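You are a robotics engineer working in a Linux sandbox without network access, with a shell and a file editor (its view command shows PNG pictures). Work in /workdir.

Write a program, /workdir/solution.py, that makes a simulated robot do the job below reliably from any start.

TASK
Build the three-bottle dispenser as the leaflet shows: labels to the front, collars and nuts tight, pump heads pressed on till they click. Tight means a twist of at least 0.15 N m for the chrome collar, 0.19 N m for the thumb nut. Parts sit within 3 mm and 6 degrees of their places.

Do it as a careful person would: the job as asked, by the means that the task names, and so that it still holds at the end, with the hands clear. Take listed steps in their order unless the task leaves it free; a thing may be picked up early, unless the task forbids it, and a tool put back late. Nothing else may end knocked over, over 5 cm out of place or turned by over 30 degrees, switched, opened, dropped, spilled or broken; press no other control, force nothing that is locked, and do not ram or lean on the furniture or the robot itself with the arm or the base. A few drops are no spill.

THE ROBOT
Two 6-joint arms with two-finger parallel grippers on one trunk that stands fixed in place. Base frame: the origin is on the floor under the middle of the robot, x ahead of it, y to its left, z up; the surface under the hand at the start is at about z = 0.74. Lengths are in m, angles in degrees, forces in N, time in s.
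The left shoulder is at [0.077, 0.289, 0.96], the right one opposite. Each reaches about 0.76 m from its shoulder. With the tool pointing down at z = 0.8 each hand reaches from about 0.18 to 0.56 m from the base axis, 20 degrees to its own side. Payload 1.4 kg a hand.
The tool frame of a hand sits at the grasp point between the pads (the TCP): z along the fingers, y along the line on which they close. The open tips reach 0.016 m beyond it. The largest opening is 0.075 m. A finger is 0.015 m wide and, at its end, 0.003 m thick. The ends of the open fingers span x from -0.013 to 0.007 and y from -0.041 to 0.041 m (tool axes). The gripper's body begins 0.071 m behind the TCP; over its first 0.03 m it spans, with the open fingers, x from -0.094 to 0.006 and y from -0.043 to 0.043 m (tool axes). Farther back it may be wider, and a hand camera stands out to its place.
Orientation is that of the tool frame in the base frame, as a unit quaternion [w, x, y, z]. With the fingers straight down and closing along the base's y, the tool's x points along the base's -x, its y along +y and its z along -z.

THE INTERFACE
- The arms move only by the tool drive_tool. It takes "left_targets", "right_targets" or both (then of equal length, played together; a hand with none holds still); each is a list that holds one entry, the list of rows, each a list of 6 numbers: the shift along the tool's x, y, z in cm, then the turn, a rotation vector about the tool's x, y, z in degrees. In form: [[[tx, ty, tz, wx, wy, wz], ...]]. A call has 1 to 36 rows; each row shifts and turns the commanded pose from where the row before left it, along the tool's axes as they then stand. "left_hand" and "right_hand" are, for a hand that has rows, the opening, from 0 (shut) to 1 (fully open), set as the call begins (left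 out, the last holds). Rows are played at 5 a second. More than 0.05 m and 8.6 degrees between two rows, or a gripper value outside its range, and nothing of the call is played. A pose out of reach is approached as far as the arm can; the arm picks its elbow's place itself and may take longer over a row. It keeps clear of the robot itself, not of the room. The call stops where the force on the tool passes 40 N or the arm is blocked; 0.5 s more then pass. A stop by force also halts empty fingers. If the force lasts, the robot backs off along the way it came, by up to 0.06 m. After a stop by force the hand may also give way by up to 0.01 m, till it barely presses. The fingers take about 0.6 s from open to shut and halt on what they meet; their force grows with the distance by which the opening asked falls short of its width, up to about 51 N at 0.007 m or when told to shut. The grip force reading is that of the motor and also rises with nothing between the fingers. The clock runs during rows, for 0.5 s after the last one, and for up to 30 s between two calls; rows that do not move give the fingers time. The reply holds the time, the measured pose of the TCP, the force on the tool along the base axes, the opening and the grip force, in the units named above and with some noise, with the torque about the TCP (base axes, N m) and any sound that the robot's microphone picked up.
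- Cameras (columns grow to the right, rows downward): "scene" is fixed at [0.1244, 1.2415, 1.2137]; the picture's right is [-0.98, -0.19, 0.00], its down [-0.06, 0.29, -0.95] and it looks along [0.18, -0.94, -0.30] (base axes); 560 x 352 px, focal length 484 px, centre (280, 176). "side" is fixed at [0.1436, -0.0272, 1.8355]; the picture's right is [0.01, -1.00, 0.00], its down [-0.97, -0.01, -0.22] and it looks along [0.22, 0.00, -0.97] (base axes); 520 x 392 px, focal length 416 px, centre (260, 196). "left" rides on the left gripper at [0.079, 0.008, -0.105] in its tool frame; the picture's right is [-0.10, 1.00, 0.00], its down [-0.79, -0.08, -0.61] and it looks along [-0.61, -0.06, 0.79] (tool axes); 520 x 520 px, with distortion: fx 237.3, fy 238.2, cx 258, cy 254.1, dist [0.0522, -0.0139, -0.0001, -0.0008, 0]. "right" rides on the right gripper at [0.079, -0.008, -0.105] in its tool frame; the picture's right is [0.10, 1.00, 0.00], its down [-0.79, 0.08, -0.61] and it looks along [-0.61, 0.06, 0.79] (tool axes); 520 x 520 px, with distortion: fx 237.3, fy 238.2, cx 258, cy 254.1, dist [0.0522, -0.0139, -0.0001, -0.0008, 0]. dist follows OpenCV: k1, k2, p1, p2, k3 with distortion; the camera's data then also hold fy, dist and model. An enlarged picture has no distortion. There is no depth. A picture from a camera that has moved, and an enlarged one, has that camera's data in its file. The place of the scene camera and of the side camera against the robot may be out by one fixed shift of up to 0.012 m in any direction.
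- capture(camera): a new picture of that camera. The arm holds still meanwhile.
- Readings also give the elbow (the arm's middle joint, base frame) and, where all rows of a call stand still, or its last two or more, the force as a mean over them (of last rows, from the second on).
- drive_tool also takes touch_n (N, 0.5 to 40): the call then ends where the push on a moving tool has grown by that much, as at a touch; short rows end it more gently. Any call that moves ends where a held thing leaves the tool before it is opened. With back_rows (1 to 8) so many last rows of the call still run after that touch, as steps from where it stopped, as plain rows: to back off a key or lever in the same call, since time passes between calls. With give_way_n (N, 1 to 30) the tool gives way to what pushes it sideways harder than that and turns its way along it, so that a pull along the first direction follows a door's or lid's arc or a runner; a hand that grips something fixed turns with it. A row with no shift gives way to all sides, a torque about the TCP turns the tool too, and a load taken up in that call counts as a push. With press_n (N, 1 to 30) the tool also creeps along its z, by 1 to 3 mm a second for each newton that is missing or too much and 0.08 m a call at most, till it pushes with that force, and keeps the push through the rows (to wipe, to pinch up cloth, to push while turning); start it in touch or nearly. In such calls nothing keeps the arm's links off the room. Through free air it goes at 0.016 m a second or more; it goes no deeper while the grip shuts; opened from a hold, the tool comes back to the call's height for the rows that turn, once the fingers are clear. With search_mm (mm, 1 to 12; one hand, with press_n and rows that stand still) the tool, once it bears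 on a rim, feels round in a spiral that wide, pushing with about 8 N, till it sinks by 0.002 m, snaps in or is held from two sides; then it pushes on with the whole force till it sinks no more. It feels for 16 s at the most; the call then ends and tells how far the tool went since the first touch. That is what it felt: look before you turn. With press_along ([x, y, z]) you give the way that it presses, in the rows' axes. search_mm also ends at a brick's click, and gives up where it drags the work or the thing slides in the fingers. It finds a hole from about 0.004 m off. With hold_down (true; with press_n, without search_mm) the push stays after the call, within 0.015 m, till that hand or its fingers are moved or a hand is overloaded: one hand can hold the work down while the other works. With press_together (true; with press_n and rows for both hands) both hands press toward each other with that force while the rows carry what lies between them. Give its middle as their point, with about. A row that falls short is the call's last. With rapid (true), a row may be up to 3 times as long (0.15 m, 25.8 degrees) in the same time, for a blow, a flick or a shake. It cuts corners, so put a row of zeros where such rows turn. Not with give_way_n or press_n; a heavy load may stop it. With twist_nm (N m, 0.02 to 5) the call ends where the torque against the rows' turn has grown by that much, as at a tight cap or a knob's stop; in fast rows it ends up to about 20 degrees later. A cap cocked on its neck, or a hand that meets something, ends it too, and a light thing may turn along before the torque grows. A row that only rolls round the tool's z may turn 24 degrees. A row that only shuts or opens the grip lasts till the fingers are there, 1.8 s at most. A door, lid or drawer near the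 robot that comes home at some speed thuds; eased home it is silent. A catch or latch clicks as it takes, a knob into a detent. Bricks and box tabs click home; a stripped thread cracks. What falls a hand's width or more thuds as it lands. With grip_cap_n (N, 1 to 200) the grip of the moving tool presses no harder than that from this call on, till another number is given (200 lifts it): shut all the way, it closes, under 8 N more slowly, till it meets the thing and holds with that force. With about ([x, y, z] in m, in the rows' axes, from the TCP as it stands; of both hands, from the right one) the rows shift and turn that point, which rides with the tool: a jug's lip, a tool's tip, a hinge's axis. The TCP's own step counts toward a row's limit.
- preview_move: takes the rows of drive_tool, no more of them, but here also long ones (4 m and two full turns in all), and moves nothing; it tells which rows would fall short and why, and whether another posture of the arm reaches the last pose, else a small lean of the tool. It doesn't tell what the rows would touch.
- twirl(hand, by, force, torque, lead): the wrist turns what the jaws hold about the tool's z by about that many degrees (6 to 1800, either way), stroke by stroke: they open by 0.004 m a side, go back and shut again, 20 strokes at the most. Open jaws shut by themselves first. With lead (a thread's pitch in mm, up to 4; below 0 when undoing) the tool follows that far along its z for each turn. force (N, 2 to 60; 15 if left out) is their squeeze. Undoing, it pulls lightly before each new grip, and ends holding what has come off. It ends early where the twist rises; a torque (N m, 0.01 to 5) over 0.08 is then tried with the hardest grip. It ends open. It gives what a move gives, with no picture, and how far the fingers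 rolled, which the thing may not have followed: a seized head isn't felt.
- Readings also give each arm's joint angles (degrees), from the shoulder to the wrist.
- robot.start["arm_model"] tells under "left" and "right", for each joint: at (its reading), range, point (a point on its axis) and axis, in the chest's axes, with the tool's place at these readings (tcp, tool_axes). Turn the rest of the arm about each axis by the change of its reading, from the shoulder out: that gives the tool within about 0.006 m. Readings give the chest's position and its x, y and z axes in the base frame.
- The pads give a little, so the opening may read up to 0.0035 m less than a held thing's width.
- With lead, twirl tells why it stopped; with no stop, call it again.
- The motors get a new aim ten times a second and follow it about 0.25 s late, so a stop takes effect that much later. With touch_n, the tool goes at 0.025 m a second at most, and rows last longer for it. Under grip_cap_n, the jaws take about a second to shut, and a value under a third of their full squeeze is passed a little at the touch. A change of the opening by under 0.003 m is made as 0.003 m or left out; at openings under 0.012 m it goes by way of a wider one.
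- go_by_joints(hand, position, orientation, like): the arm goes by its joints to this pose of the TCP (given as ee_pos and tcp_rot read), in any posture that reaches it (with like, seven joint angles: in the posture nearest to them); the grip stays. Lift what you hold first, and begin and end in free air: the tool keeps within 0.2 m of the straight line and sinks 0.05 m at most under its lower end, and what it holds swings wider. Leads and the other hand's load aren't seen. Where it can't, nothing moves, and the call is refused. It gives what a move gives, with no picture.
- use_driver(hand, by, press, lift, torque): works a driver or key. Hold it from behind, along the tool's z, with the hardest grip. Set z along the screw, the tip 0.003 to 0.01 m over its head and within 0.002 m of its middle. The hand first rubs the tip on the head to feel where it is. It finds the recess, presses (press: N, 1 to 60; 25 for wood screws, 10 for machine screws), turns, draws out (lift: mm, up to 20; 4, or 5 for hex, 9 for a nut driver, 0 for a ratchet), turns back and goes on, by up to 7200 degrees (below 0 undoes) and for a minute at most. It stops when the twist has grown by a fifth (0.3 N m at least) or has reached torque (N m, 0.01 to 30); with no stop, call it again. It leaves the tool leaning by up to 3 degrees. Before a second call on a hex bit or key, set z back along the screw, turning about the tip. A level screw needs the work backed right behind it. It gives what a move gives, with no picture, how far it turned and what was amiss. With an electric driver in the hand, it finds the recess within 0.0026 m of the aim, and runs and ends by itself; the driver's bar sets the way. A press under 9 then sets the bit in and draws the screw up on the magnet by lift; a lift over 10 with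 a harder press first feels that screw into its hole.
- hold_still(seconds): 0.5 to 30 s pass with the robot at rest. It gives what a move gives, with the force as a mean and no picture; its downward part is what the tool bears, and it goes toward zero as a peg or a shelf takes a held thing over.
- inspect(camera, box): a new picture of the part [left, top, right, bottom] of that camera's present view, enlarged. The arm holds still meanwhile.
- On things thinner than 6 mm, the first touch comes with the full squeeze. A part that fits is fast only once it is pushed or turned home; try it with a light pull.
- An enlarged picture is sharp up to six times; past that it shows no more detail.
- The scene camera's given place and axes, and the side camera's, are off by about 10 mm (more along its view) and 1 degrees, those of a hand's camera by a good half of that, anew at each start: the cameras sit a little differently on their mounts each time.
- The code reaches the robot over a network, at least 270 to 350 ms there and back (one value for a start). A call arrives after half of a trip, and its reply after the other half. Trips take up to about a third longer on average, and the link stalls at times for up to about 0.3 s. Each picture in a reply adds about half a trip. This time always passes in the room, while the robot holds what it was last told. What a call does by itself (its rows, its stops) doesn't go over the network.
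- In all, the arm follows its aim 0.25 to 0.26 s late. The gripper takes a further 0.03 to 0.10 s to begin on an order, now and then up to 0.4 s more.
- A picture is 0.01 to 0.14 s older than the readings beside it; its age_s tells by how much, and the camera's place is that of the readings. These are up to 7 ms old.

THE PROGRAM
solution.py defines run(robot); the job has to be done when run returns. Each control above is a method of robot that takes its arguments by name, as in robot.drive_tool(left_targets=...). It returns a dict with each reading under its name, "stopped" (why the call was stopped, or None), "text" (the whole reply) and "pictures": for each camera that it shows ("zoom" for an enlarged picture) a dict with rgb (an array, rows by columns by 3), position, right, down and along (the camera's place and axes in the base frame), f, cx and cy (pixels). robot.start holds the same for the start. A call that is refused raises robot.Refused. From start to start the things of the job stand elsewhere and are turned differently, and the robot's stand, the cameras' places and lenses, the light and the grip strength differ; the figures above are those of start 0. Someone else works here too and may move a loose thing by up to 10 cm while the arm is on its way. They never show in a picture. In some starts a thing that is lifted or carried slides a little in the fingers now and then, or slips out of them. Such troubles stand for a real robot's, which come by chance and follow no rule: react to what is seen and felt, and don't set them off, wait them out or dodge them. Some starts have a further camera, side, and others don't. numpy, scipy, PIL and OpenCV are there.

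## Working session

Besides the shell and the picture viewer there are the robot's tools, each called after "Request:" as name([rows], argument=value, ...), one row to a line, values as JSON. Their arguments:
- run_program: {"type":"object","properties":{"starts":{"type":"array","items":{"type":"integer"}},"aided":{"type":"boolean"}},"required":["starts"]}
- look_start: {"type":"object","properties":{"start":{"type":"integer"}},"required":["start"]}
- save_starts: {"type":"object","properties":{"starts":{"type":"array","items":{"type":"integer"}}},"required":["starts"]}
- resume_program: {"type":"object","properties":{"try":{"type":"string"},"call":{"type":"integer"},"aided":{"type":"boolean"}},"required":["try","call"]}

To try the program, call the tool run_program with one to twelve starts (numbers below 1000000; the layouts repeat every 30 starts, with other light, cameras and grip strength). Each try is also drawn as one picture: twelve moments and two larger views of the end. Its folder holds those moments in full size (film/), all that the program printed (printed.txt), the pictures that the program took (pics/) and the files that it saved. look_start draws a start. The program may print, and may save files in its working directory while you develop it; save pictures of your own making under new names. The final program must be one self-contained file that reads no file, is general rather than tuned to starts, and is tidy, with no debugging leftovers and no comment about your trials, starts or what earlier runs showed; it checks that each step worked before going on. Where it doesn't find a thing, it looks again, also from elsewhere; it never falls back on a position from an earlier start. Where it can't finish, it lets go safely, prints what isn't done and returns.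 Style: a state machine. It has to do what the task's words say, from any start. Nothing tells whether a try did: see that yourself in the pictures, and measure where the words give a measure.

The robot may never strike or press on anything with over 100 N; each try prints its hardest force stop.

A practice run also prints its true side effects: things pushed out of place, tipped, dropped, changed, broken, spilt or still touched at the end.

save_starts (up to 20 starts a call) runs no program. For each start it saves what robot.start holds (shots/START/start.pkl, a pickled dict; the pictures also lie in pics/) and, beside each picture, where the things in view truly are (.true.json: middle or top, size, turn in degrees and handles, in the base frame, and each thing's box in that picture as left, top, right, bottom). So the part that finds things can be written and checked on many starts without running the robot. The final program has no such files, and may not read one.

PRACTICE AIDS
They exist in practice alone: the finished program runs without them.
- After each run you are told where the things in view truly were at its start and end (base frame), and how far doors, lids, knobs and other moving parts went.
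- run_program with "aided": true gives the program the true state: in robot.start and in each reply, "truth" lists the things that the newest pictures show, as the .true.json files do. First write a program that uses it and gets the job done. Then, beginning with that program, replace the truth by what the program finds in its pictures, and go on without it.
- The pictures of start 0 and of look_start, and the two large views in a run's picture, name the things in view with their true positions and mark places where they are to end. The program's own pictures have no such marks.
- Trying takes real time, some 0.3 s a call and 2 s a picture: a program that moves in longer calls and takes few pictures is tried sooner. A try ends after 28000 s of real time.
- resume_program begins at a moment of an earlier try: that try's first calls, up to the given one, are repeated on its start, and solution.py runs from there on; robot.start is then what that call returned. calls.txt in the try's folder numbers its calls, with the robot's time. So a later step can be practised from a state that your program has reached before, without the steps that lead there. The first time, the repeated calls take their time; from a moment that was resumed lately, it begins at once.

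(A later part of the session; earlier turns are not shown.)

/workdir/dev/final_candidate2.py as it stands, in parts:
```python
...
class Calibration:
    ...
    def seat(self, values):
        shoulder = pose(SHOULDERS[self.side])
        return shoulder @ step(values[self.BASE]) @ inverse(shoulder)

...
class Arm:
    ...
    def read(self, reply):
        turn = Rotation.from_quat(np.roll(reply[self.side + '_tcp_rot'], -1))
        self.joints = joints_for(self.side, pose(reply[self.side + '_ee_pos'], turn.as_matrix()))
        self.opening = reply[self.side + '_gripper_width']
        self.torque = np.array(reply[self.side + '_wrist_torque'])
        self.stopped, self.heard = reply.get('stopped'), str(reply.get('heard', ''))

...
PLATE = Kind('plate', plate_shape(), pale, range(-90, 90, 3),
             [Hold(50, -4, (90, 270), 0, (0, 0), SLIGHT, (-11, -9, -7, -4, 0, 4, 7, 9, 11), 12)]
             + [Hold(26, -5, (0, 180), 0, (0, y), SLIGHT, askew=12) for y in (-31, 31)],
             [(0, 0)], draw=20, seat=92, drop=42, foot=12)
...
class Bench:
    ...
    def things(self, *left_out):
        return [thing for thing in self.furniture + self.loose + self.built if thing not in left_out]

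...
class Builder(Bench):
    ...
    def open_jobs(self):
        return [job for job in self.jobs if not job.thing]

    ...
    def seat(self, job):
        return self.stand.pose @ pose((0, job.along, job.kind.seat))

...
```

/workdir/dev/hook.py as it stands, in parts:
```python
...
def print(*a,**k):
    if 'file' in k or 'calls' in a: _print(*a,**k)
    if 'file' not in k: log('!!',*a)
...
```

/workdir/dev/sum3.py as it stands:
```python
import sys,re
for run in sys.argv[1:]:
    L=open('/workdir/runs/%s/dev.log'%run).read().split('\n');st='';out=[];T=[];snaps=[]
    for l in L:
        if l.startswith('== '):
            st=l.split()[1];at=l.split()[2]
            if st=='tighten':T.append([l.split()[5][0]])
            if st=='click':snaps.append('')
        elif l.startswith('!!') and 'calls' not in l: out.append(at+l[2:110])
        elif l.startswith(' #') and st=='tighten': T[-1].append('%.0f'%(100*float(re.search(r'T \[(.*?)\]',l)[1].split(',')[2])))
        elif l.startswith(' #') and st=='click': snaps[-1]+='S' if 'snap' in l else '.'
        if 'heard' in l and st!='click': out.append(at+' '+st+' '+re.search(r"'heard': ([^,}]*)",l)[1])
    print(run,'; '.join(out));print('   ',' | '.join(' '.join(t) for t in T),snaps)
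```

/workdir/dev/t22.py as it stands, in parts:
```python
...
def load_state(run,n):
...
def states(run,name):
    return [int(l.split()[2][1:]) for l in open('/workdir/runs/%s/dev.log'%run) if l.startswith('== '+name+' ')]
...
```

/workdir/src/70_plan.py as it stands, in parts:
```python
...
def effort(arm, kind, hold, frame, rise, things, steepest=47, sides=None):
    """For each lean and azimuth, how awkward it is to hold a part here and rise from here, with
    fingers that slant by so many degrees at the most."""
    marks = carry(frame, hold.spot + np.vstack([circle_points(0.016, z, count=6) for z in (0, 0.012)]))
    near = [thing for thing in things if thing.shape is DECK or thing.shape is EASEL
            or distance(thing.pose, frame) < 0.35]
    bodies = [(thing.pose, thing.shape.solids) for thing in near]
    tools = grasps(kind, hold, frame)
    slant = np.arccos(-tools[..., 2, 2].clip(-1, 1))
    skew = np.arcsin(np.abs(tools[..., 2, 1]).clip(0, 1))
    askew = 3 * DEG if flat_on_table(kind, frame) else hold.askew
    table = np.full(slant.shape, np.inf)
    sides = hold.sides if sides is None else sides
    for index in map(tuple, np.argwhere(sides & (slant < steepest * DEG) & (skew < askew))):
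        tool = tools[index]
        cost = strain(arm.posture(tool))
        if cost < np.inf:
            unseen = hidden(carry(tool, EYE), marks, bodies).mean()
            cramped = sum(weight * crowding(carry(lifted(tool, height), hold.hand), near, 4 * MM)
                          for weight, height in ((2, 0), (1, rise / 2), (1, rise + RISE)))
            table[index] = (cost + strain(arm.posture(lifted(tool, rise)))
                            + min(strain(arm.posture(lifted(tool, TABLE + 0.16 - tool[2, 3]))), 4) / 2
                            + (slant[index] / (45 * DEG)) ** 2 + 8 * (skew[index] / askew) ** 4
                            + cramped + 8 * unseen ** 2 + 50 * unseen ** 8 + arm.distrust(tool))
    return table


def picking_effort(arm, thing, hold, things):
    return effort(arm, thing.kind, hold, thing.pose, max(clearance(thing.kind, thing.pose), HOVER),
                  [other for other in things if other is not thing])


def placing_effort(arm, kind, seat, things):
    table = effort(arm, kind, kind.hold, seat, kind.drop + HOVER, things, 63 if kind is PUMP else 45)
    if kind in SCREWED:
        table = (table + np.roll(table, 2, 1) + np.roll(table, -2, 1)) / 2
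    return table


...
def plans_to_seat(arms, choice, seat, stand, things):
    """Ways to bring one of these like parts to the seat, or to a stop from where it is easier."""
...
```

Request:
run_program(starts=[60,62,63,66,67,69,70,74], aided=true)

```text
start 60: the program ran to its end; ended at 2392 s after 805 calls; force stops 0; side effects: none; picture: runs/032_start60/film.png
truly, at the start (base frame, m): square shampoo bottle middle [0.363, 0.336, 0.789], turned -71.0 degrees; white pump middle [0.5, -0.202, 0.795], turned -90.0 degrees; square body wash bottle middle [0.382, 0.475, 0.789], turned 12.0 degrees; white pump middle [0.5, -0.25, 0.795], turned -90.0 degrees; square hand soap bottle middle [0.227, 0.171, 0.789], turned -53.0 degrees; white pump middle [0.5, -0.298, 0.795], turned -90.0 degrees; locking plate middle [0.48, 0.35, 0.754], turned -90.0 degrees; chrome collar middle [0.453, -0.095, 0.747], turned 56.0 degrees; pump head middle [0.247, -0.066, 0.75], turned -116.0 degrees; chrome collar middle [0.36, -0.182, 0.747], turned -69.0 degrees; pump head middle [0.286, -0.233, 0.75], turned -78.0 degrees; chrome collar middle [0.398, -0.338, 0.747], turned -56.0 degrees; pump head middle [0.299, -0.34, 0.75], turned -63.0 degrees; thumb nut middle [0.268, -0.144, 0.747], turned -102.0 degrees; thumb nut middle [0.223, -0.327, 0.747], turned -134.0 degrees; dispenser stand middle [0.37, 0.05, 0.795], turned -90.0 degrees
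truly, at the end (base frame, m): square shampoo bottle middle [0.37, 0.112, 0.795], turned -91.0 degrees; white pump middle [0.369, 0.051, 0.825], turned -72.0 degrees; square body wash bottle middle [0.37, 0.051, 0.795], turned -90.0 degrees; white pump middle [0.369, -0.013, 0.825], turned -96.0 degrees; square hand soap bottle middle [0.369, -0.012, 0.795], turned -90.0 degrees; white pump middle [0.37, 0.112, 0.825], turned -77.0 degrees; locking plate middle [0.37, 0.05, 0.834], turned -90.0 degrees; chrome collar middle [0.37, 0.051, 0.842], turned 79.0 degrees; pump head middle [0.36, 0.112, 0.874], turned -90.0 degrees; chrome collar middle [0.369, -0.012, 0.842], turned -32.0 degrees; pump head middle [0.359, -0.012, 0.874], turned -90.0 degrees; chrome collar middle [0.37, 0.112, 0.842], turned -53.0 degrees; pump head middle [0.36, 0.051, 0.874], turned -90.0 degrees; thumb nut middle [0.37, 0.166, 0.843], turned -117.0 degrees; thumb nut middle [0.37, -0.066, 0.843], turned 6.0 degrees
calls 805 time 2392.2 real 3754

start 62: the program ran to its end; ended at 1964 s after 689 calls; force stops 0; side effects: none; picture: runs/032_start62/film.png
truly, at the start (base frame, m): square shampoo bottle middle [0.543, 0.327, 0.789], turned -37.0 degrees; white pump middle [0.65, -0.202, 0.795], turned -90.0 degrees; square body wash bottle middle [0.534, 0.407, 0.789], turned 22.0 degrees; white pump middle [0.65, -0.25, 0.795], turned -90.0 degrees; square hand soap bottle middle [0.556, 0.236, 0.789], turned -55.0 degrees; white pump middle [0.65, -0.298, 0.795], turned -90.0 degrees; locking plate middle [0.63, 0.35, 0.754], turned -90.0 degrees; chrome collar middle [0.534, -0.186, 0.747], turned -35.0 degrees; pump head middle [0.376, -0.049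, 0.75], turned -92.0 degrees; chrome collar middle [0.454, -0.282, 0.747], turned -60.0 degrees; pump head middle [0.43, -0.157, 0.75], turned -127.0 degrees; chrome collar middle [0.575, -0.282, 0.747], turned -106.0 degrees; pump head middle [0.477, -0.345, 0.75], turned -71.0 degrees; thumb nut middle [0.38, -0.245, 0.747], turned -122.0 degrees; thumb nut middle [0.384, -0.302, 0.747], turned 48.0 degrees
truly, at the end (base frame, m): square shampoo bottle middle [0.52, 0.112, 0.795], turned -92.0 degrees; white pump middle [0.52, 0.051, 0.825], turned -13.0 degrees; square body wash bottle middle [0.52, 0.05, 0.795], turned -92.0 degrees; white pump middle [0.521, -0.012, 0.825], turned -70.0 degrees; square hand soap bottle middle [0.52, -0.012, 0.795], turned -91.0 degrees; white pump middle [0.52, 0.113, 0.825], turned -73.0 degrees; locking plate middle [0.419, 0.351, 0.742], turned -57.0 degrees; chrome collar middle [0.52, 0.112, 0.842], turned -31.0 degrees; pump head middle [0.376, -0.049, 0.75], turned -92.0 degrees; chrome collar middle [0.52, -0.012, 0.842], turned -11.0 degrees; pump head middle [0.43, -0.157, 0.75], turned -127.0 degrees; chrome collar middle [0.52, 0.05, 0.842], turned -91.0 degrees; pump head middle [0.477, -0.345, 0.75], turned -71.0 degrees; thumb nut middle [0.38, -0.245, 0.747], turned -122.0 degrees; thumb nut middle [0.384, -0.302, 0.747], turned 48.0 degrees
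calls 689 time 1963.7 real 2848

start 63: the program ran to its end; ended at 2370 s after 792 calls; force stops 0; side effects: none; picture: runs/032_start63/film.png
truly, at the start (base frame, m): square shampoo bottle middle [0.306, 0.316, 0.789], turned -56.0 degrees; white pump middle [0.55, -0.252, 0.795], turned -90.0 degrees; square body wash bottle middle [0.326, 0.491, 0.789], turned 81.0 degrees; white pump middle [0.55, -0.3, 0.795], turned -90.0 degrees; square hand soap bottle middle [0.336, 0.111, 0.789], turned -121.0 degrees; white pump middle [0.55, -0.348, 0.795], turned -90.0 degrees; locking plate middle [0.53, 0.3, 0.754], turned -90.0 degrees; chrome collar middle [0.497, -0.173, 0.747], turned -88.0 degrees; pump head middle [0.288, -0.22, 0.75], turned -110.0 degrees; chrome collar middle [0.429, -0.194, 0.747], turned -99.0 degrees; pump head middle [0.389, -0.284, 0.75], turned -90.0 degrees; chrome collar middle [0.378, -0.375, 0.747], turned -105.0 degrees; pump head middle [0.317, -0.302, 0.75], turned -48.0 degrees; thumb nut middle [0.298, -0.141, 0.747], turned -35.0 degrees; thumb nut middle [0.301, -0.383, 0.747], turned -41.0 degrees; dispenser stand middle [0.42, 0.0, 0.795], turned -90.0 degrees
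truly, at the end (base frame, m): square shampoo bottle middle [0.42, 0.062, 0.795], turned -91.0 degrees; white pump middle [0.421, 0.001, 0.825], turned -27.0 degrees; square body wash bottle middle [0.42, 0.0, 0.795], turned -91.0 degrees; white pump middle [0.421, -0.061, 0.825], turned -130.0 degrees; square hand soap bottle middle [0.421, -0.061, 0.795], turned -90.0 degrees; white pump middle [0.421, 0.062, 0.825], turned -43.0 degrees; locking plate middle [0.419, 0.0, 0.834], turned -90.0 degrees; chrome collar middle [0.421, -0.061, 0.842], turned -60.0 degrees; pump head middle [0.411, -0.061, 0.874], turned -90.0 degrees; chrome collar middle [0.42, 0.0, 0.842], turned -61.0 degrees; pump head middle [0.411, 0.063, 0.874], turned -91.0 degrees; chrome collar middle [0.42, 0.062, 0.842], turned -118.0 degrees; pump head middle [0.411, 0.001, 0.874], turned -91.0 degrees; thumb nut middle [0.42, 0.116, 0.843], turned -72.0 degrees; thumb nut middle [0.42, -0.116, 0.843], turned 67.0 degrees
calls 792 time 2369.9 real 3759

start 66: the program ran to its end; ended at 2669 s after 876 calls; force stops 0; side effects: none; picture: runs/032_start66/film.png
truly, at the start (base frame, m): square shampoo bottle middle [0.393, 0.313, 0.789], turned 104.0 degrees; white pump middle [0.5, -0.252, 0.795], turned -90.0 degrees; square body wash bottle middle [0.238, 0.406, 0.789], turned -81.0 degrees; white pump middle [0.5, -0.3, 0.795], turned -90.0 degrees; square hand soap bottle middle [0.214, 0.234, 0.789], turned -102.0 degrees; white pump middle [0.5, -0.348, 0.795], turned -90.0 degrees; locking plate middle [0.48, 0.3, 0.754], turned -90.0 degrees; chrome collar middle [0.28, -0.243, 0.747], turned -79.0 degrees; pump head middle [0.46, -0.175, 0.75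], turned -145.0 degrees; chrome collar middle [0.316, -0.326, 0.747], turned 23.0 degrees; pump head middle [0.292, -0.16, 0.75], turned -43.0 degrees; chrome collar middle [0.414, -0.393, 0.747], turned -115.0 degrees; pump head middle [0.234, -0.352, 0.75], turned -45.0 degrees; thumb nut middle [0.222, -0.266, 0.747], turned -22.0 degrees; thumb nut middle [0.206, -0.209, 0.747], turned -100.0 degrees; dispenser stand middle [0.37, 0.0, 0.795], turned -90.0 degrees
truly, at the end (base frame, m): square shampoo bottle middle [0.369, 0.062, 0.795], turned -90.0 degrees; white pump middle [0.37, 0.062, 0.825], turned -120.0 degrees; square body wash bottle middle [0.369, 0.001, 0.795], turned -92.0 degrees; white pump middle [0.369, -0.061, 0.825], turned -166.0 degrees; square hand soap bottle middle [0.368, -0.061, 0.795], turned -90.0 degrees; white pump middle [0.369, 0.0, 0.825], turned 18.0 degrees; locking plate middle [0.369, 0.0, 0.834], turned -90.0 degrees; chrome collar middle [0.369, 0.001, 0.842], turned -65.0 degrees; pump head middle [0.36, 0.062, 0.874], turned -90.0 degrees; chrome collar middle [0.369, 0.062, 0.842], turned 2.0 degrees; pump head middle [0.36, -0.061, 0.874], turned -90.0 degrees; chrome collar middle [0.368, -0.061, 0.842], turned -14.0 degrees; pump head middle [0.36, 0.0, 0.874], turned -90.0 degrees; thumb nut middle [0.369, 0.117, 0.843], turned 97.0 degrees; thumb nut middle [0.369, -0.115, 0.843], turned -145.0 degrees
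calls 876 time 2668.8 real 4283

start 67: the program ran to its end; ended at 1841 s after 676 calls; force stops 0; side effects: none; picture: runs/032_start67/film.png
truly, at the start (base frame, m): square shampoo bottle middle [0.324, 0.174, 0.789], turned -56.0 degrees; white pump middle [0.6, -0.252, 0.795], turned -90.0 degrees; square body wash bottle middle [0.32, 0.376, 0.789], turned 123.0 degrees; white pump middle [0.6, -0.3, 0.795], turned -90.0 degrees; square hand soap bottle middle [0.451, 0.255, 0.789], turned -101.0 degrees; white pump middle [0.6, -0.348, 0.795], turned -90.0 degrees; locking plate middle [0.581, 0.296, 0.754], turned -90.0 degrees; chrome collar middle [0.533, -0.222, 0.747], turned -90.0 degrees; pump head middle [0.333, -0.124, 0.75], turned -135.0 degrees; chrome collar middle [0.43, -0.211, 0.747], turned -100.0 degrees; pump head middle [0.36, -0.245, 0.75], turned -101.0 degrees; chrome collar middle [0.442, -0.382, 0.747], turned 28.0 degrees; pump head middle [0.426, -0.304, 0.75], turned -107.0 degrees; thumb nut middle [0.349, -0.191, 0.747], turned -116.0 degrees; thumb nut middle [0.307, -0.353, 0.747], turned -106.0 degrees; dispenser stand middle [0.47, 0.0, 0.795], turned -90.0 degrees
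truly, at the end (base frame, m): square shampoo bottle middle [0.47, 0.062, 0.795], turned -90.0 degrees; white pump middle [0.471, 0.062, 0.825], turned -52.0 degrees; square body wash bottle middle [0.47, 0.0, 0.795], turned -91.0 degrees; white pump middle [0.47, -0.062, 0.825], turned -64.0 degrees; square hand soap bottle middle [0.47, -0.061, 0.795], turned -91.0 degrees; white pump middle [0.471, 0.001, 0.825], turned -72.0 degrees; locking plate middle [0.47, 0.0, 0.834], turned -90.0 degrees; chrome collar middle [0.47, 0.062, 0.842], turned -57.0 degrees; pump head middle [0.461, 0.062, 0.874], turned -91.0 degrees; chrome collar middle [0.47, -0.061, 0.842], turned -94.0 degrees; pump head middle [0.461, -0.062, 0.874], turned -90.0 degrees; chrome collar middle [0.47, 0.0, 0.842], turned 89.0 degrees; pump head middle [0.461, 0.001, 0.874], turned -90.0 degrees; thumb nut middle [0.471, 0.116, 0.843], turned -134.0 degrees; thumb nut middle [0.47, -0.116, 0.843], turned 4.0 degrees
calls 676 time 1840.6 real 2837

start 69: the program ran to its end; ended at 1966 s after 726 calls; force stops 0; side effects: none; picture: runs/032_start69/film.png
truly, at the start (base frame, m): square shampoo bottle middle [0.24, 0.319, 0.789], turned 133.0 degrees; white pump middle [0.5, -0.152, 0.795], turned -90.0 degrees; square body wash bottle middle [0.28, 0.532, 0.789], turned 157.0 degrees; white pump middle [0.5, -0.2, 0.795], turned -90.0 degrees; square hand soap bottle middle [0.346, 0.297, 0.789], turned -80.0 degrees; white pump middle [0.5, -0.248, 0.795], turned -90.0 degrees; locking plate middle [0.48, 0.4, 0.754], turned -90.0 degrees; chrome collar middle [0.399, -0.125, 0.747], turned -81.0 degrees; pump head middle [0.321, -0.082, 0.75], turned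 -107.0 degrees; chrome collar middle [0.471, -0.085, 0.747], turned -115.0 degrees; pump head middle [0.315, -0.209, 0.75], turned 147.0 degrees; chrome collar middle [0.377, -0.238, 0.747], turned 32.0 degrees; pump head middle [0.272, -0.304, 0.75], turned -78.0 degrees; thumb nut middle [0.211, -0.029, 0.747], turned -105.0 degrees; thumb nut middle [0.229, -0.192, 0.747], turned -90.0 degrees; dispenser stand middle [0.37, 0.1, 0.795], turned -90.0 degrees
truly, at the end (base frame, m): square shampoo bottle middle [0.37, 0.161, 0.795], turned -91.0 degrees; white pump middle [0.37, 0.101, 0.825], turned -109.0 degrees; square body wash bottle middle [0.37, 0.101, 0.795], turned -90.0 degrees; white pump middle [0.37, 0.037, 0.825], turned -105.0 degrees; square hand soap bottle middle [0.37, 0.037, 0.795], turned -90.0 degrees; white pump middle [0.37, 0.161, 0.825], turned -94.0 degrees; locking plate middle [0.369, 0.1, 0.834], turned -90.0 degrees; chrome collar middle [0.37, 0.161, 0.842], turned -121.0 degrees; pump head middle [0.361, 0.162, 0.874], turned -91.0 degrees; chrome collar middle [0.37, 0.037, 0.842], turned -148.0 degrees; pump head middle [0.36, 0.1, 0.874], turned -90.0 degrees; chrome collar middle [0.37, 0.101, 0.842], turned 74.0 degrees; pump head middle [0.36, 0.037, 0.874], turned -90.0 degrees; thumb nut middle [0.37, 0.216, 0.843], turned -23.0 degrees; thumb nut middle [0.37, -0.016, 0.843], turned 164.0 degrees; dispenser stand middle [0.37, 0.1, 0.795], turned -90.0 degrees
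calls 726 time 1965.4 real 3149

start 70: the program ran to its end; ended at 1683 s after 653 calls; force stops 0; side effects: none; picture: runs/032_start70/film.png
truly, at the start (base frame, m): square shampoo bottle middle [0.342, 0.262, 0.789], turned -61.0 degrees; white pump middle [0.6, -0.252, 0.795], turned -90.0 degrees; square body wash bottle middle [0.42, 0.293, 0.789], turned 5.0 degrees; white pump middle [0.6, -0.3, 0.795], turned -90.0 degrees; square hand soap bottle middle [0.478, 0.193, 0.789], turned -86.0 degrees; white pump middle [0.6, -0.348, 0.795], turned -90.0 degrees; locking plate middle [0.581, 0.298, 0.754], turned -88.0 degrees; chrome collar middle [0.499, -0.186, 0.747], turned 37.0 degrees; pump head middle [0.426, -0.208, 0.75], turned -113.0 degrees; chrome collar middle [0.49, -0.312, 0.747], turned -96.0 degrees; pump head middle [0.344, -0.294, 0.75], turned -61.0 degrees; chrome collar middle [0.536, -0.37, 0.747], turned -55.0 degrees; pump head middle [0.367, -0.4, 0.75], turned -68.0 degrees; thumb nut middle [0.338, -0.128, 0.747], turned -52.0 degrees; thumb nut middle [0.331, -0.189, 0.747], turned 2.0 degrees; dispenser stand middle [0.47, 0.0, 0.795], turned -90.0 degrees
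truly, at the end (base frame, m): square shampoo bottle middle [0.471, 0.063, 0.795], turned -91.0 degrees; white pump middle [0.472, 0.064, 0.825], turned -22.0 degrees; square body wash bottle middle [0.47, 0.001, 0.795], turned -91.0 degrees; white pump middle [0.472, -0.061, 0.825], turned -67.0 degrees; square hand soap bottle middle [0.471, -0.061, 0.795], turned -91.0 degrees; white pump middle [0.471, 0.001, 0.825], turned -103.0 degrees; locking plate middle [0.47, 0.001, 0.834], turned -90.0 degrees; chrome collar middle [0.47, 0.001, 0.842], turned -37.0 degrees; pump head middle [0.462, 0.064, 0.874], turned -91.0 degrees; chrome collar middle [0.471, -0.061, 0.842], turned -74.0 degrees; pump head middle [0.462, -0.061, 0.874], turned -90.0 degrees; chrome collar middle [0.471, 0.063, 0.842], turned -30.0 degrees; pump head middle [0.462, 0.001, 0.874], turned -91.0 degrees; thumb nut middle [0.471, 0.117, 0.843], turned -65.0 degrees; thumb nut middle [0.47, -0.115, 0.843], turned -35.0 degrees
calls 653 time 1683.2 real 2847

start 74: the program ran to its end; ended at 1782 s after 661 calls; force stops 0; side effects: none; picture: runs/032_start74/film.png
truly, at the start (base frame, m): square shampoo bottle middle [0.355, 0.434, 0.789], turned -32.0 degrees; white pump middle [0.55, -0.152, 0.795], turned -90.0 degrees; square body wash bottle middle [0.454, 0.46, 0.789], turned -47.0 degrees; white pump middle [0.55, -0.2, 0.795], turned -90.0 degrees; square hand soap bottle middle [0.366, 0.307, 0.789], turned -116.0 degrees; white pump middle [0.55, -0.248, 0.795], turned -90.0 degrees; locking plate middle [0.53, 0.4, 0.754], turned -90.0 degrees; chrome collar middle [0.513, -0.095, 0.747], turned -55.0 degrees; pump head middle [0.347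, -0.133, 0.75], turned -134.0 degrees; chrome collar middle [0.437, -0.115, 0.747], turned -101.0 degrees; pump head middle [0.388, -0.191, 0.75], turned -95.0 degrees; chrome collar middle [0.477, -0.181, 0.747], turned -92.0 degrees; pump head middle [0.3, -0.216, 0.75], turned -95.0 degrees; thumb nut middle [0.286, -0.064, 0.747], turned -84.0 degrees; thumb nut middle [0.276, -0.126, 0.747], turned -53.0 degrees; dispenser stand middle [0.42, 0.1, 0.795], turned -90.0 degrees
truly, at the end (base frame, m): square shampoo bottle middle [0.42, 0.162, 0.795], turned -90.0 degrees; white pump middle [0.421, 0.101, 0.825], turned -139.0 degrees; square body wash bottle middle [0.421, 0.101, 0.795], turned -90.0 degrees; white pump middle [0.419, 0.038, 0.825], turned -79.0 degrees; square hand soap bottle middle [0.42, 0.038, 0.795], turned -90.0 degrees; white pump middle [0.42, 0.161, 0.825], turned -108.0 degrees; locking plate middle [0.419, 0.101, 0.834], turned -90.0 degrees; chrome collar middle [0.42, 0.038, 0.842], turned -122.0 degrees; pump head middle [0.411, 0.162, 0.874], turned -91.0 degrees; chrome collar middle [0.42, 0.162, 0.842], turned -132.0 degrees; pump head middle [0.412, 0.101, 0.874], turned -91.0 degrees; chrome collar middle [0.421, 0.101, 0.842], turned -68.0 degrees; pump head middle [0.41, 0.038, 0.874], turned -90.0 degrees; thumb nut middle [0.42, 0.216, 0.843], turned 22.0 degrees; thumb nut middle [0.42, -0.016, 0.843], turned -86.0 degrees; dispenser stand middle [0.42, 0.1, 0.795], turned -90.0 degrees
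calls 661 time 1781.5 real 2972
```

```bash
cd /workdir; python3 dev/sum3.py 032_start{60,62,63,66,67,69,70,74} | sed 's/the \(left\|right\) hand did not arrive (stopped in row [0-9]* ([a-z]* hand): //g; s/; the comm[a-z ]*//g' | cut -c1-520; awk '/^== (preview|approach).* plate/{p=1} p' runs/032_start62/dev.log | grep '^== \(approach\|recover\|give\|search\)\|^!!' | cut -c1-110
```

```text
032_start60 @804 The dispenser is built.
    c -5 20 27 38 55 | c 1 24 32 45 | c -5 10 59 | n -4 33 43 62 | n 2 44 ['.S.', 'S.', 'S.']
032_start62 @688 Not done: plate at 0 mm, nut at 116 mm, nut at -116 mm, head at 62 mm, head at 0 mm, head at -62 mm
    c -1 24 47 | c 1 16 40 50 | c -2 30 37 48 []
032_start63 @576 screw: the fingers came off the nut; @791 The dispenser is built.
    c -1 30 35 11 40 56 | c -3 23 29 51 | c -2 18 33 55 | n -5 1 4 3 4 1 4 5 8 0 1 5 0 6 8 -2 | n -13 36 64 | n -6 34 23 4 -8 11 43 51 ['S.', '.S.', 'S.']
032_start66 @366 screw: the fingers came off the collar; @520 screw: the fingers came off the collar; @875 The dispenser is built.
    c -5 5 68 | c -2 20 62 | c -1 7 4 6 3 7 4 5 4 5 8 5 3 5 1 -2 | c -5 26 45 | n -6 31 44 48 57 | n 10 36 53 ['S.', '.S.', 'S.']
032_start67 @387 bring: the held thing left the tool; @675 The dispenser is built.
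    c 0 9 11 17 24 32 49 | c 0 13 25 32 47 | c 0 29 58 | n -3 48 | n -8 12 34 46 ['S.', 'S.', 'S.']
032_start69 @269 approach: the collar is not where it was; @508 align: the stand is not where it was; @513 align: the stand is not where it was; @725 The dispenser is built.
    c -2 25 39 45 | c -1 9 15 19 38 53 | c -7 5 54 | n -13 -3 27 36 39 53 | n -5 32 47 ['.S.', 'S.', 'S.']
032_start70 @652 The dispenser is built.
    c -1 17 24 33 44 | c -5 9 20 33 39 44 | c 0 12 6 17 20 32 45 | n 6 39 55 | n 4 38 48 ['S.', 'S.', '.S.']
032_start74 @660 The dispenser is built.
    c 2 22 45 | c -3 34 46 | c -3 38 22 52 | n -5 3 -9 21 49 | n 0 34 17 4 -1 37 52 ['S.', 'S.', 'S.']
== approach @520 1609s real2480 plate 0 left pitch/roll [30.  0.] az0 STOPOVER cost22.5
== approach @537 1654s real2526 plate 0 left pitch/roll [10.  0.] az0 STOPOVER cost22.5
== approach @554 1688s real2563 plate 0 left pitch/roll [10.  0.] az0 STOPOVER cost22.4
== approach @572 1727s real2605 plate 0 left pitch/roll [10.  0.] az0 STOPOVER cost22.8
== approach @590 1764s real2643 plate 0 left pitch/roll [10.  0.] az0 STOPOVER cost22.5
== approach @605 1793s real2675 plate 0 left pitch/roll [10.  0.] az0 STOPOVER cost22.5
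== approach @621 1826s real2706 plate 0 left pitch/roll [10.  0.] az0 STOPOVER cost22.4
== approach @639 1862s real2742 plate 0 left pitch/roll [10.  0.] az0 STOPOVER cost22.5
== approach @656 1895s real2777 plate 0 left pitch/roll [10.  0.] az0 STOPOVER cost22.4
== approach @671 1925s real2810 plate 0 left pitch/roll [10.  0.] az0 STOPOVER cost22.5
== give_up @688 1958s real2845 plate 0
!! Not done: plate at 0 mm, nut at 116 mm, nut at -116 mm, head at 62 mm, head at 0 mm, head at -62 mm
!! calls 689 time 1963.7 real 2848
```

```bash
cd /workdir; cat > dev/t60.py <<'E'
exec(open('/workdir/dev/t22.py').read().split("if __name__")[0])
for run in sys.argv[1:]:
  for n in [n for n in states(run,'choose') if (j:=load_state(run,n).open_jobs()) and j[0].kind is PLATE][:2]:
    b=load_state(run,n);j=b.open_jobs()[0];t=[t for t in b.loose if t.kind is PLATE][0];seat=b.seat(j)
    print(run,n,'pick',np.array([picking_effort(a,t,h,b.things()).min() for a in b.arms[:1] for h in PLATE.holds]),'place',np.array([placing_effort(a,PLATE,seat,b.things(t)).min() for a in b.arms]),'plans',np.sort([p.cost for p in plans_to_seat(b.arms,[t],seat,b.stand,b.things())])[:3])
E
python3 dev/t60.py 032_start62 032_start69; sed -i 's/ + 50 \* unseen \*\* 8//' src/70_plan.py; python3 dev/t60.py 032_start62 032_start69
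F() { awk -v a=$2 -v b=$3 '/^ #/{n=substr($1,2)+0} /^== /{n=substr($3,2)+0} n>=a&&n<=b' runs/$1/dev.log | sed 's/ n[0-9]* sh.* at / at /; s/yaw-*[0-9.]* vs truth.*//' | grep -v '^== screw' | cut -c1-140; }; F 032_start69 508 511; echo; F 032_start63 570 578; echo; F 032_start66 358 367;  echo; F 032_start66 514 521; grep -h '^== approach.* \(collar\|nut\)' runs/032_start6[36]/dev.log | cut -c13-
```

```text
032_start62 520 pick [ inf 0.97 1.19] place [15.16 34.9 ] plans [26.63 26.9    inf]
032_start62 537 pick [1.39 1.37 1.36] place [15.16 34.9 ] plans [27.43 27.49 36.85]
032_start69 385 pick [0.46 0.39 0.41] place [10.12 11.91] plans [11.23 12.93 12.98]
032_start62 520 pick [ inf 0.97 1.19] place [8.   9.98] plans [21.63 21.89   inf]
032_start62 537 pick [1.39 1.37 1.36] place [8.   9.98] plans [11.92 22.42 22.49]
032_start69 385 pick [0.46 0.39 0.41] place [5.12 6.49] plans [6.22 7.92 7.97]
 #508 1427s l n23 [ 114.6  159.5 -149.3]  F [ 0.1 -0.1  0.2] T [0.06, 0.0, 0.03] w24.6 f60   
== align @508 1427s real2082 nut -116
  v509 STAND q0.66 at [-0.9 -0.1 -0.1] tilt0.1 yaw-1.5 
  v510 nut q0.94 at [   2.1 -116.2  113.9] tilt0.4 
!! align: the stand is not where it was
== recover @510 1427s real2085 nut -116
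 #511 1430s l n3 [-3.6  0.1 -9.3]  F [-0.3 -0.2 -1.1] T [-0.01, -0.04, -0.01] w24.6 f60   
  v512 nut q0.94 at [   3.  -116.5  118.2] tilt0.3 

 #571 1838s l n16 [3.5 1.5 7.7] grip=32 twist=0.2 open=0 F [-0.4  1.1  3.3] T [0.09, 0.16, 0.07] w25.0 f30   
 #572 1842s l n14 [-0.4 -2.5 -8.3] open=0.504 F [ 1.2 -1.   0. ] T [0.01, -0.01, -0.05] w38.0 f0   
  v573 nut q0.94 at [ -0.2 116.2  96.1] tilt0.0 
 #574 1847s l n16 [3.6 1.4 7.7] grip=32 twist=0.2 open=0 F [-2.1  1.6  4.4] T [-0.02, -0.03, 0.04] w24.2 f29   
 #575 1851s l n14 [-0.2 -2.4 -8.4] open=0.504 F [ 2.8 -0.7 -1. ] T [0.0, 0.04, -0.05] w38.0 f0   
  v576 nut q0.94 at [ -0.6 116.   96.2] tilt0.0 
 #577 1858s l n16 [3.5 1.2 7.4] grip=32 twist=0.2 open=0 F [0.4 0.1 2.6] T [0.04, -0.03, 0.06] w0.0 f40 in row 16: the held thing left the t
!! screw: the fingers came off the nut
== recover @577 1858s real2798 nut 116
 #578 1859s l n2 [0. 0. 0.] grip=200 open=0.477 F [ 0.2 -0.3  1.3] T [-0.05, 0.01, 0.04] w35.9 f0   

 #358 1222s r n29 [-5.8  7.1  5. ] grip=32 twist=0.2 open=0 F [-2.9 -2.7  5.2] T [-0.12, 0.04, 0.03] w31.2 f28   
 #359 1229s r n27 [  2.8 -17.1  -3.5] open=0.581 F [-2.3 -2.3 -0.9] T [-0.06, -0.05, -0.01] w43.2 f0   
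  v360 collar q0.83 at [ 2.6 60.2 96.8] tilt0.0 
 #361 1236s r n28 [-4.5  6.5  5.5] grip=32 twist=0.2 open=0 F [-2.2 -2.7  4.4] T [-0.15, 0.02, 0.04] w31.2 f28   
 #362 1243s r n27 [  4.3 -17.5  -3.8] open=0.581 F [-2.  -2.4 -0.7] T [-0.01, 0.0, 0.01] w43.2 f0   
  v363 collar q0.89 at [ 1.8 60.8 95.9] tilt0.0 
 #364 1251s r n28 [-3.3  6.2  4.3] grip=32 twist=0.2 open=0 F [-2.8 -2.5  2.5] T [-0.13, 0.01, 0.03] w31.2 f28   
 #365 1257s r n27 [  4.7 -17.6  -4.2] open=0.581 F [-2.  -3.1  0.3] T [-0.01, -0.02, -0.01] w43.2 f0   
  v366 collar q0.88 at [ 2.8 60.2 95. ] tilt0.0 
 #367 1266s r n29 [-2.6  6.2  4.4] grip=32 twist=0.2 open=0 F [ 0.5 -0.2  0.8] T [-0.01, 0.01, 0.01] w0.0 f0 in row 29: the held thing left 
!! screw: the fingers came off the collar
== recover @367 1266s real1789 collar 62

 #515 1696s r n29 [-3.6  5.6  5.5] grip=32 twist=0.2 open=0 F [ 1.7 -0.2  3.3] T [0.0, 0.02, 0.67] w30.8 f28   
 #516 1703s r n27 [ 5.7 -9.6 -4.8] open=0.581 F [ 1.8  1.9 -0.5] T [0.0, -0.01, -0.01] w43.6 f0   
  v517 collar q0.85 at [  0.8 -62.8  95.2] tilt0.0 
 #518 1711s r n29 [-3.2  5.3  4.3] grip=32 twist=0.2 open=0 F [-0.8 -1.3  0.3] T [0.04, -0.05, 0.61] w30.4 f28   
 #519 1717s r n27 [ 6.1 -9.9 -5.4] open=0.581 F [0.6 1.4 0.1] T [0.0, 0.03, -0.01] w43.6 f0   
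  v520 collar q0.89 at [  1.1 -63.3  95.2] tilt0.0 
 #521 1726s r n29 [-2.6  5.   4.9] grip=32 twist=0.2 open=0 F [-1.2  0.8  3.9] T [-0.12, -0.15, 0.02] w4.0 f29 in row 29: the held thing lef
!! screw: the fingers came off the collar
== recover @521 1726s real2492 collar -62
@294 1036s real1466 collar 62 right pitch/roll [23.  0.] az30 seat cost3.2
@345 1191s real1715 collar 0 right pitch/roll [16.  0.] az0 seat cost3.0
@386 1328s real1917 collar -62 right pitch/roll [8. 0.] az15 seat cost3.1
@457 1536s real2227 nut 116 left pitch/roll [16.  0.] az-60 seat cost2.7
@582 1868s real2810 nut 116 left pitch/roll [8. 0.] az30 seat cost1.9
@605 1916s real2895 nut -116 right pitch/roll [8. 0.] az-60 seat cost2.6
@325 1111s real1552 collar 62 right pitch/roll [16.  0.] az30 seat cost2.9
@373 1283s real1806 collar 62 left pitch/roll [8. 0.] az-90 seat cost1.9
@391 1320s real1854 collar 0 right pitch/roll [8. 0.] az60 seat cost2.6
@444 1470s real2074 collar -62 right pitch/roll [8. 0.] az-75 seat cost2.5
@526 1735s real2503 collar -62 right pitch/roll [8. 0.] az0 seat cost1.9
@571 1834s real2621 nut 116 right pitch/roll [-10.   0.] az-30 STOPOVER cost5.4
@587 1880s real2658 nut 116 left pitch/roll [16.  0.] az150 seat cost2.4
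@697 2188s real3179 nut -116 right pitch/roll [-20.   0.] az-15 seat cost3.5
```

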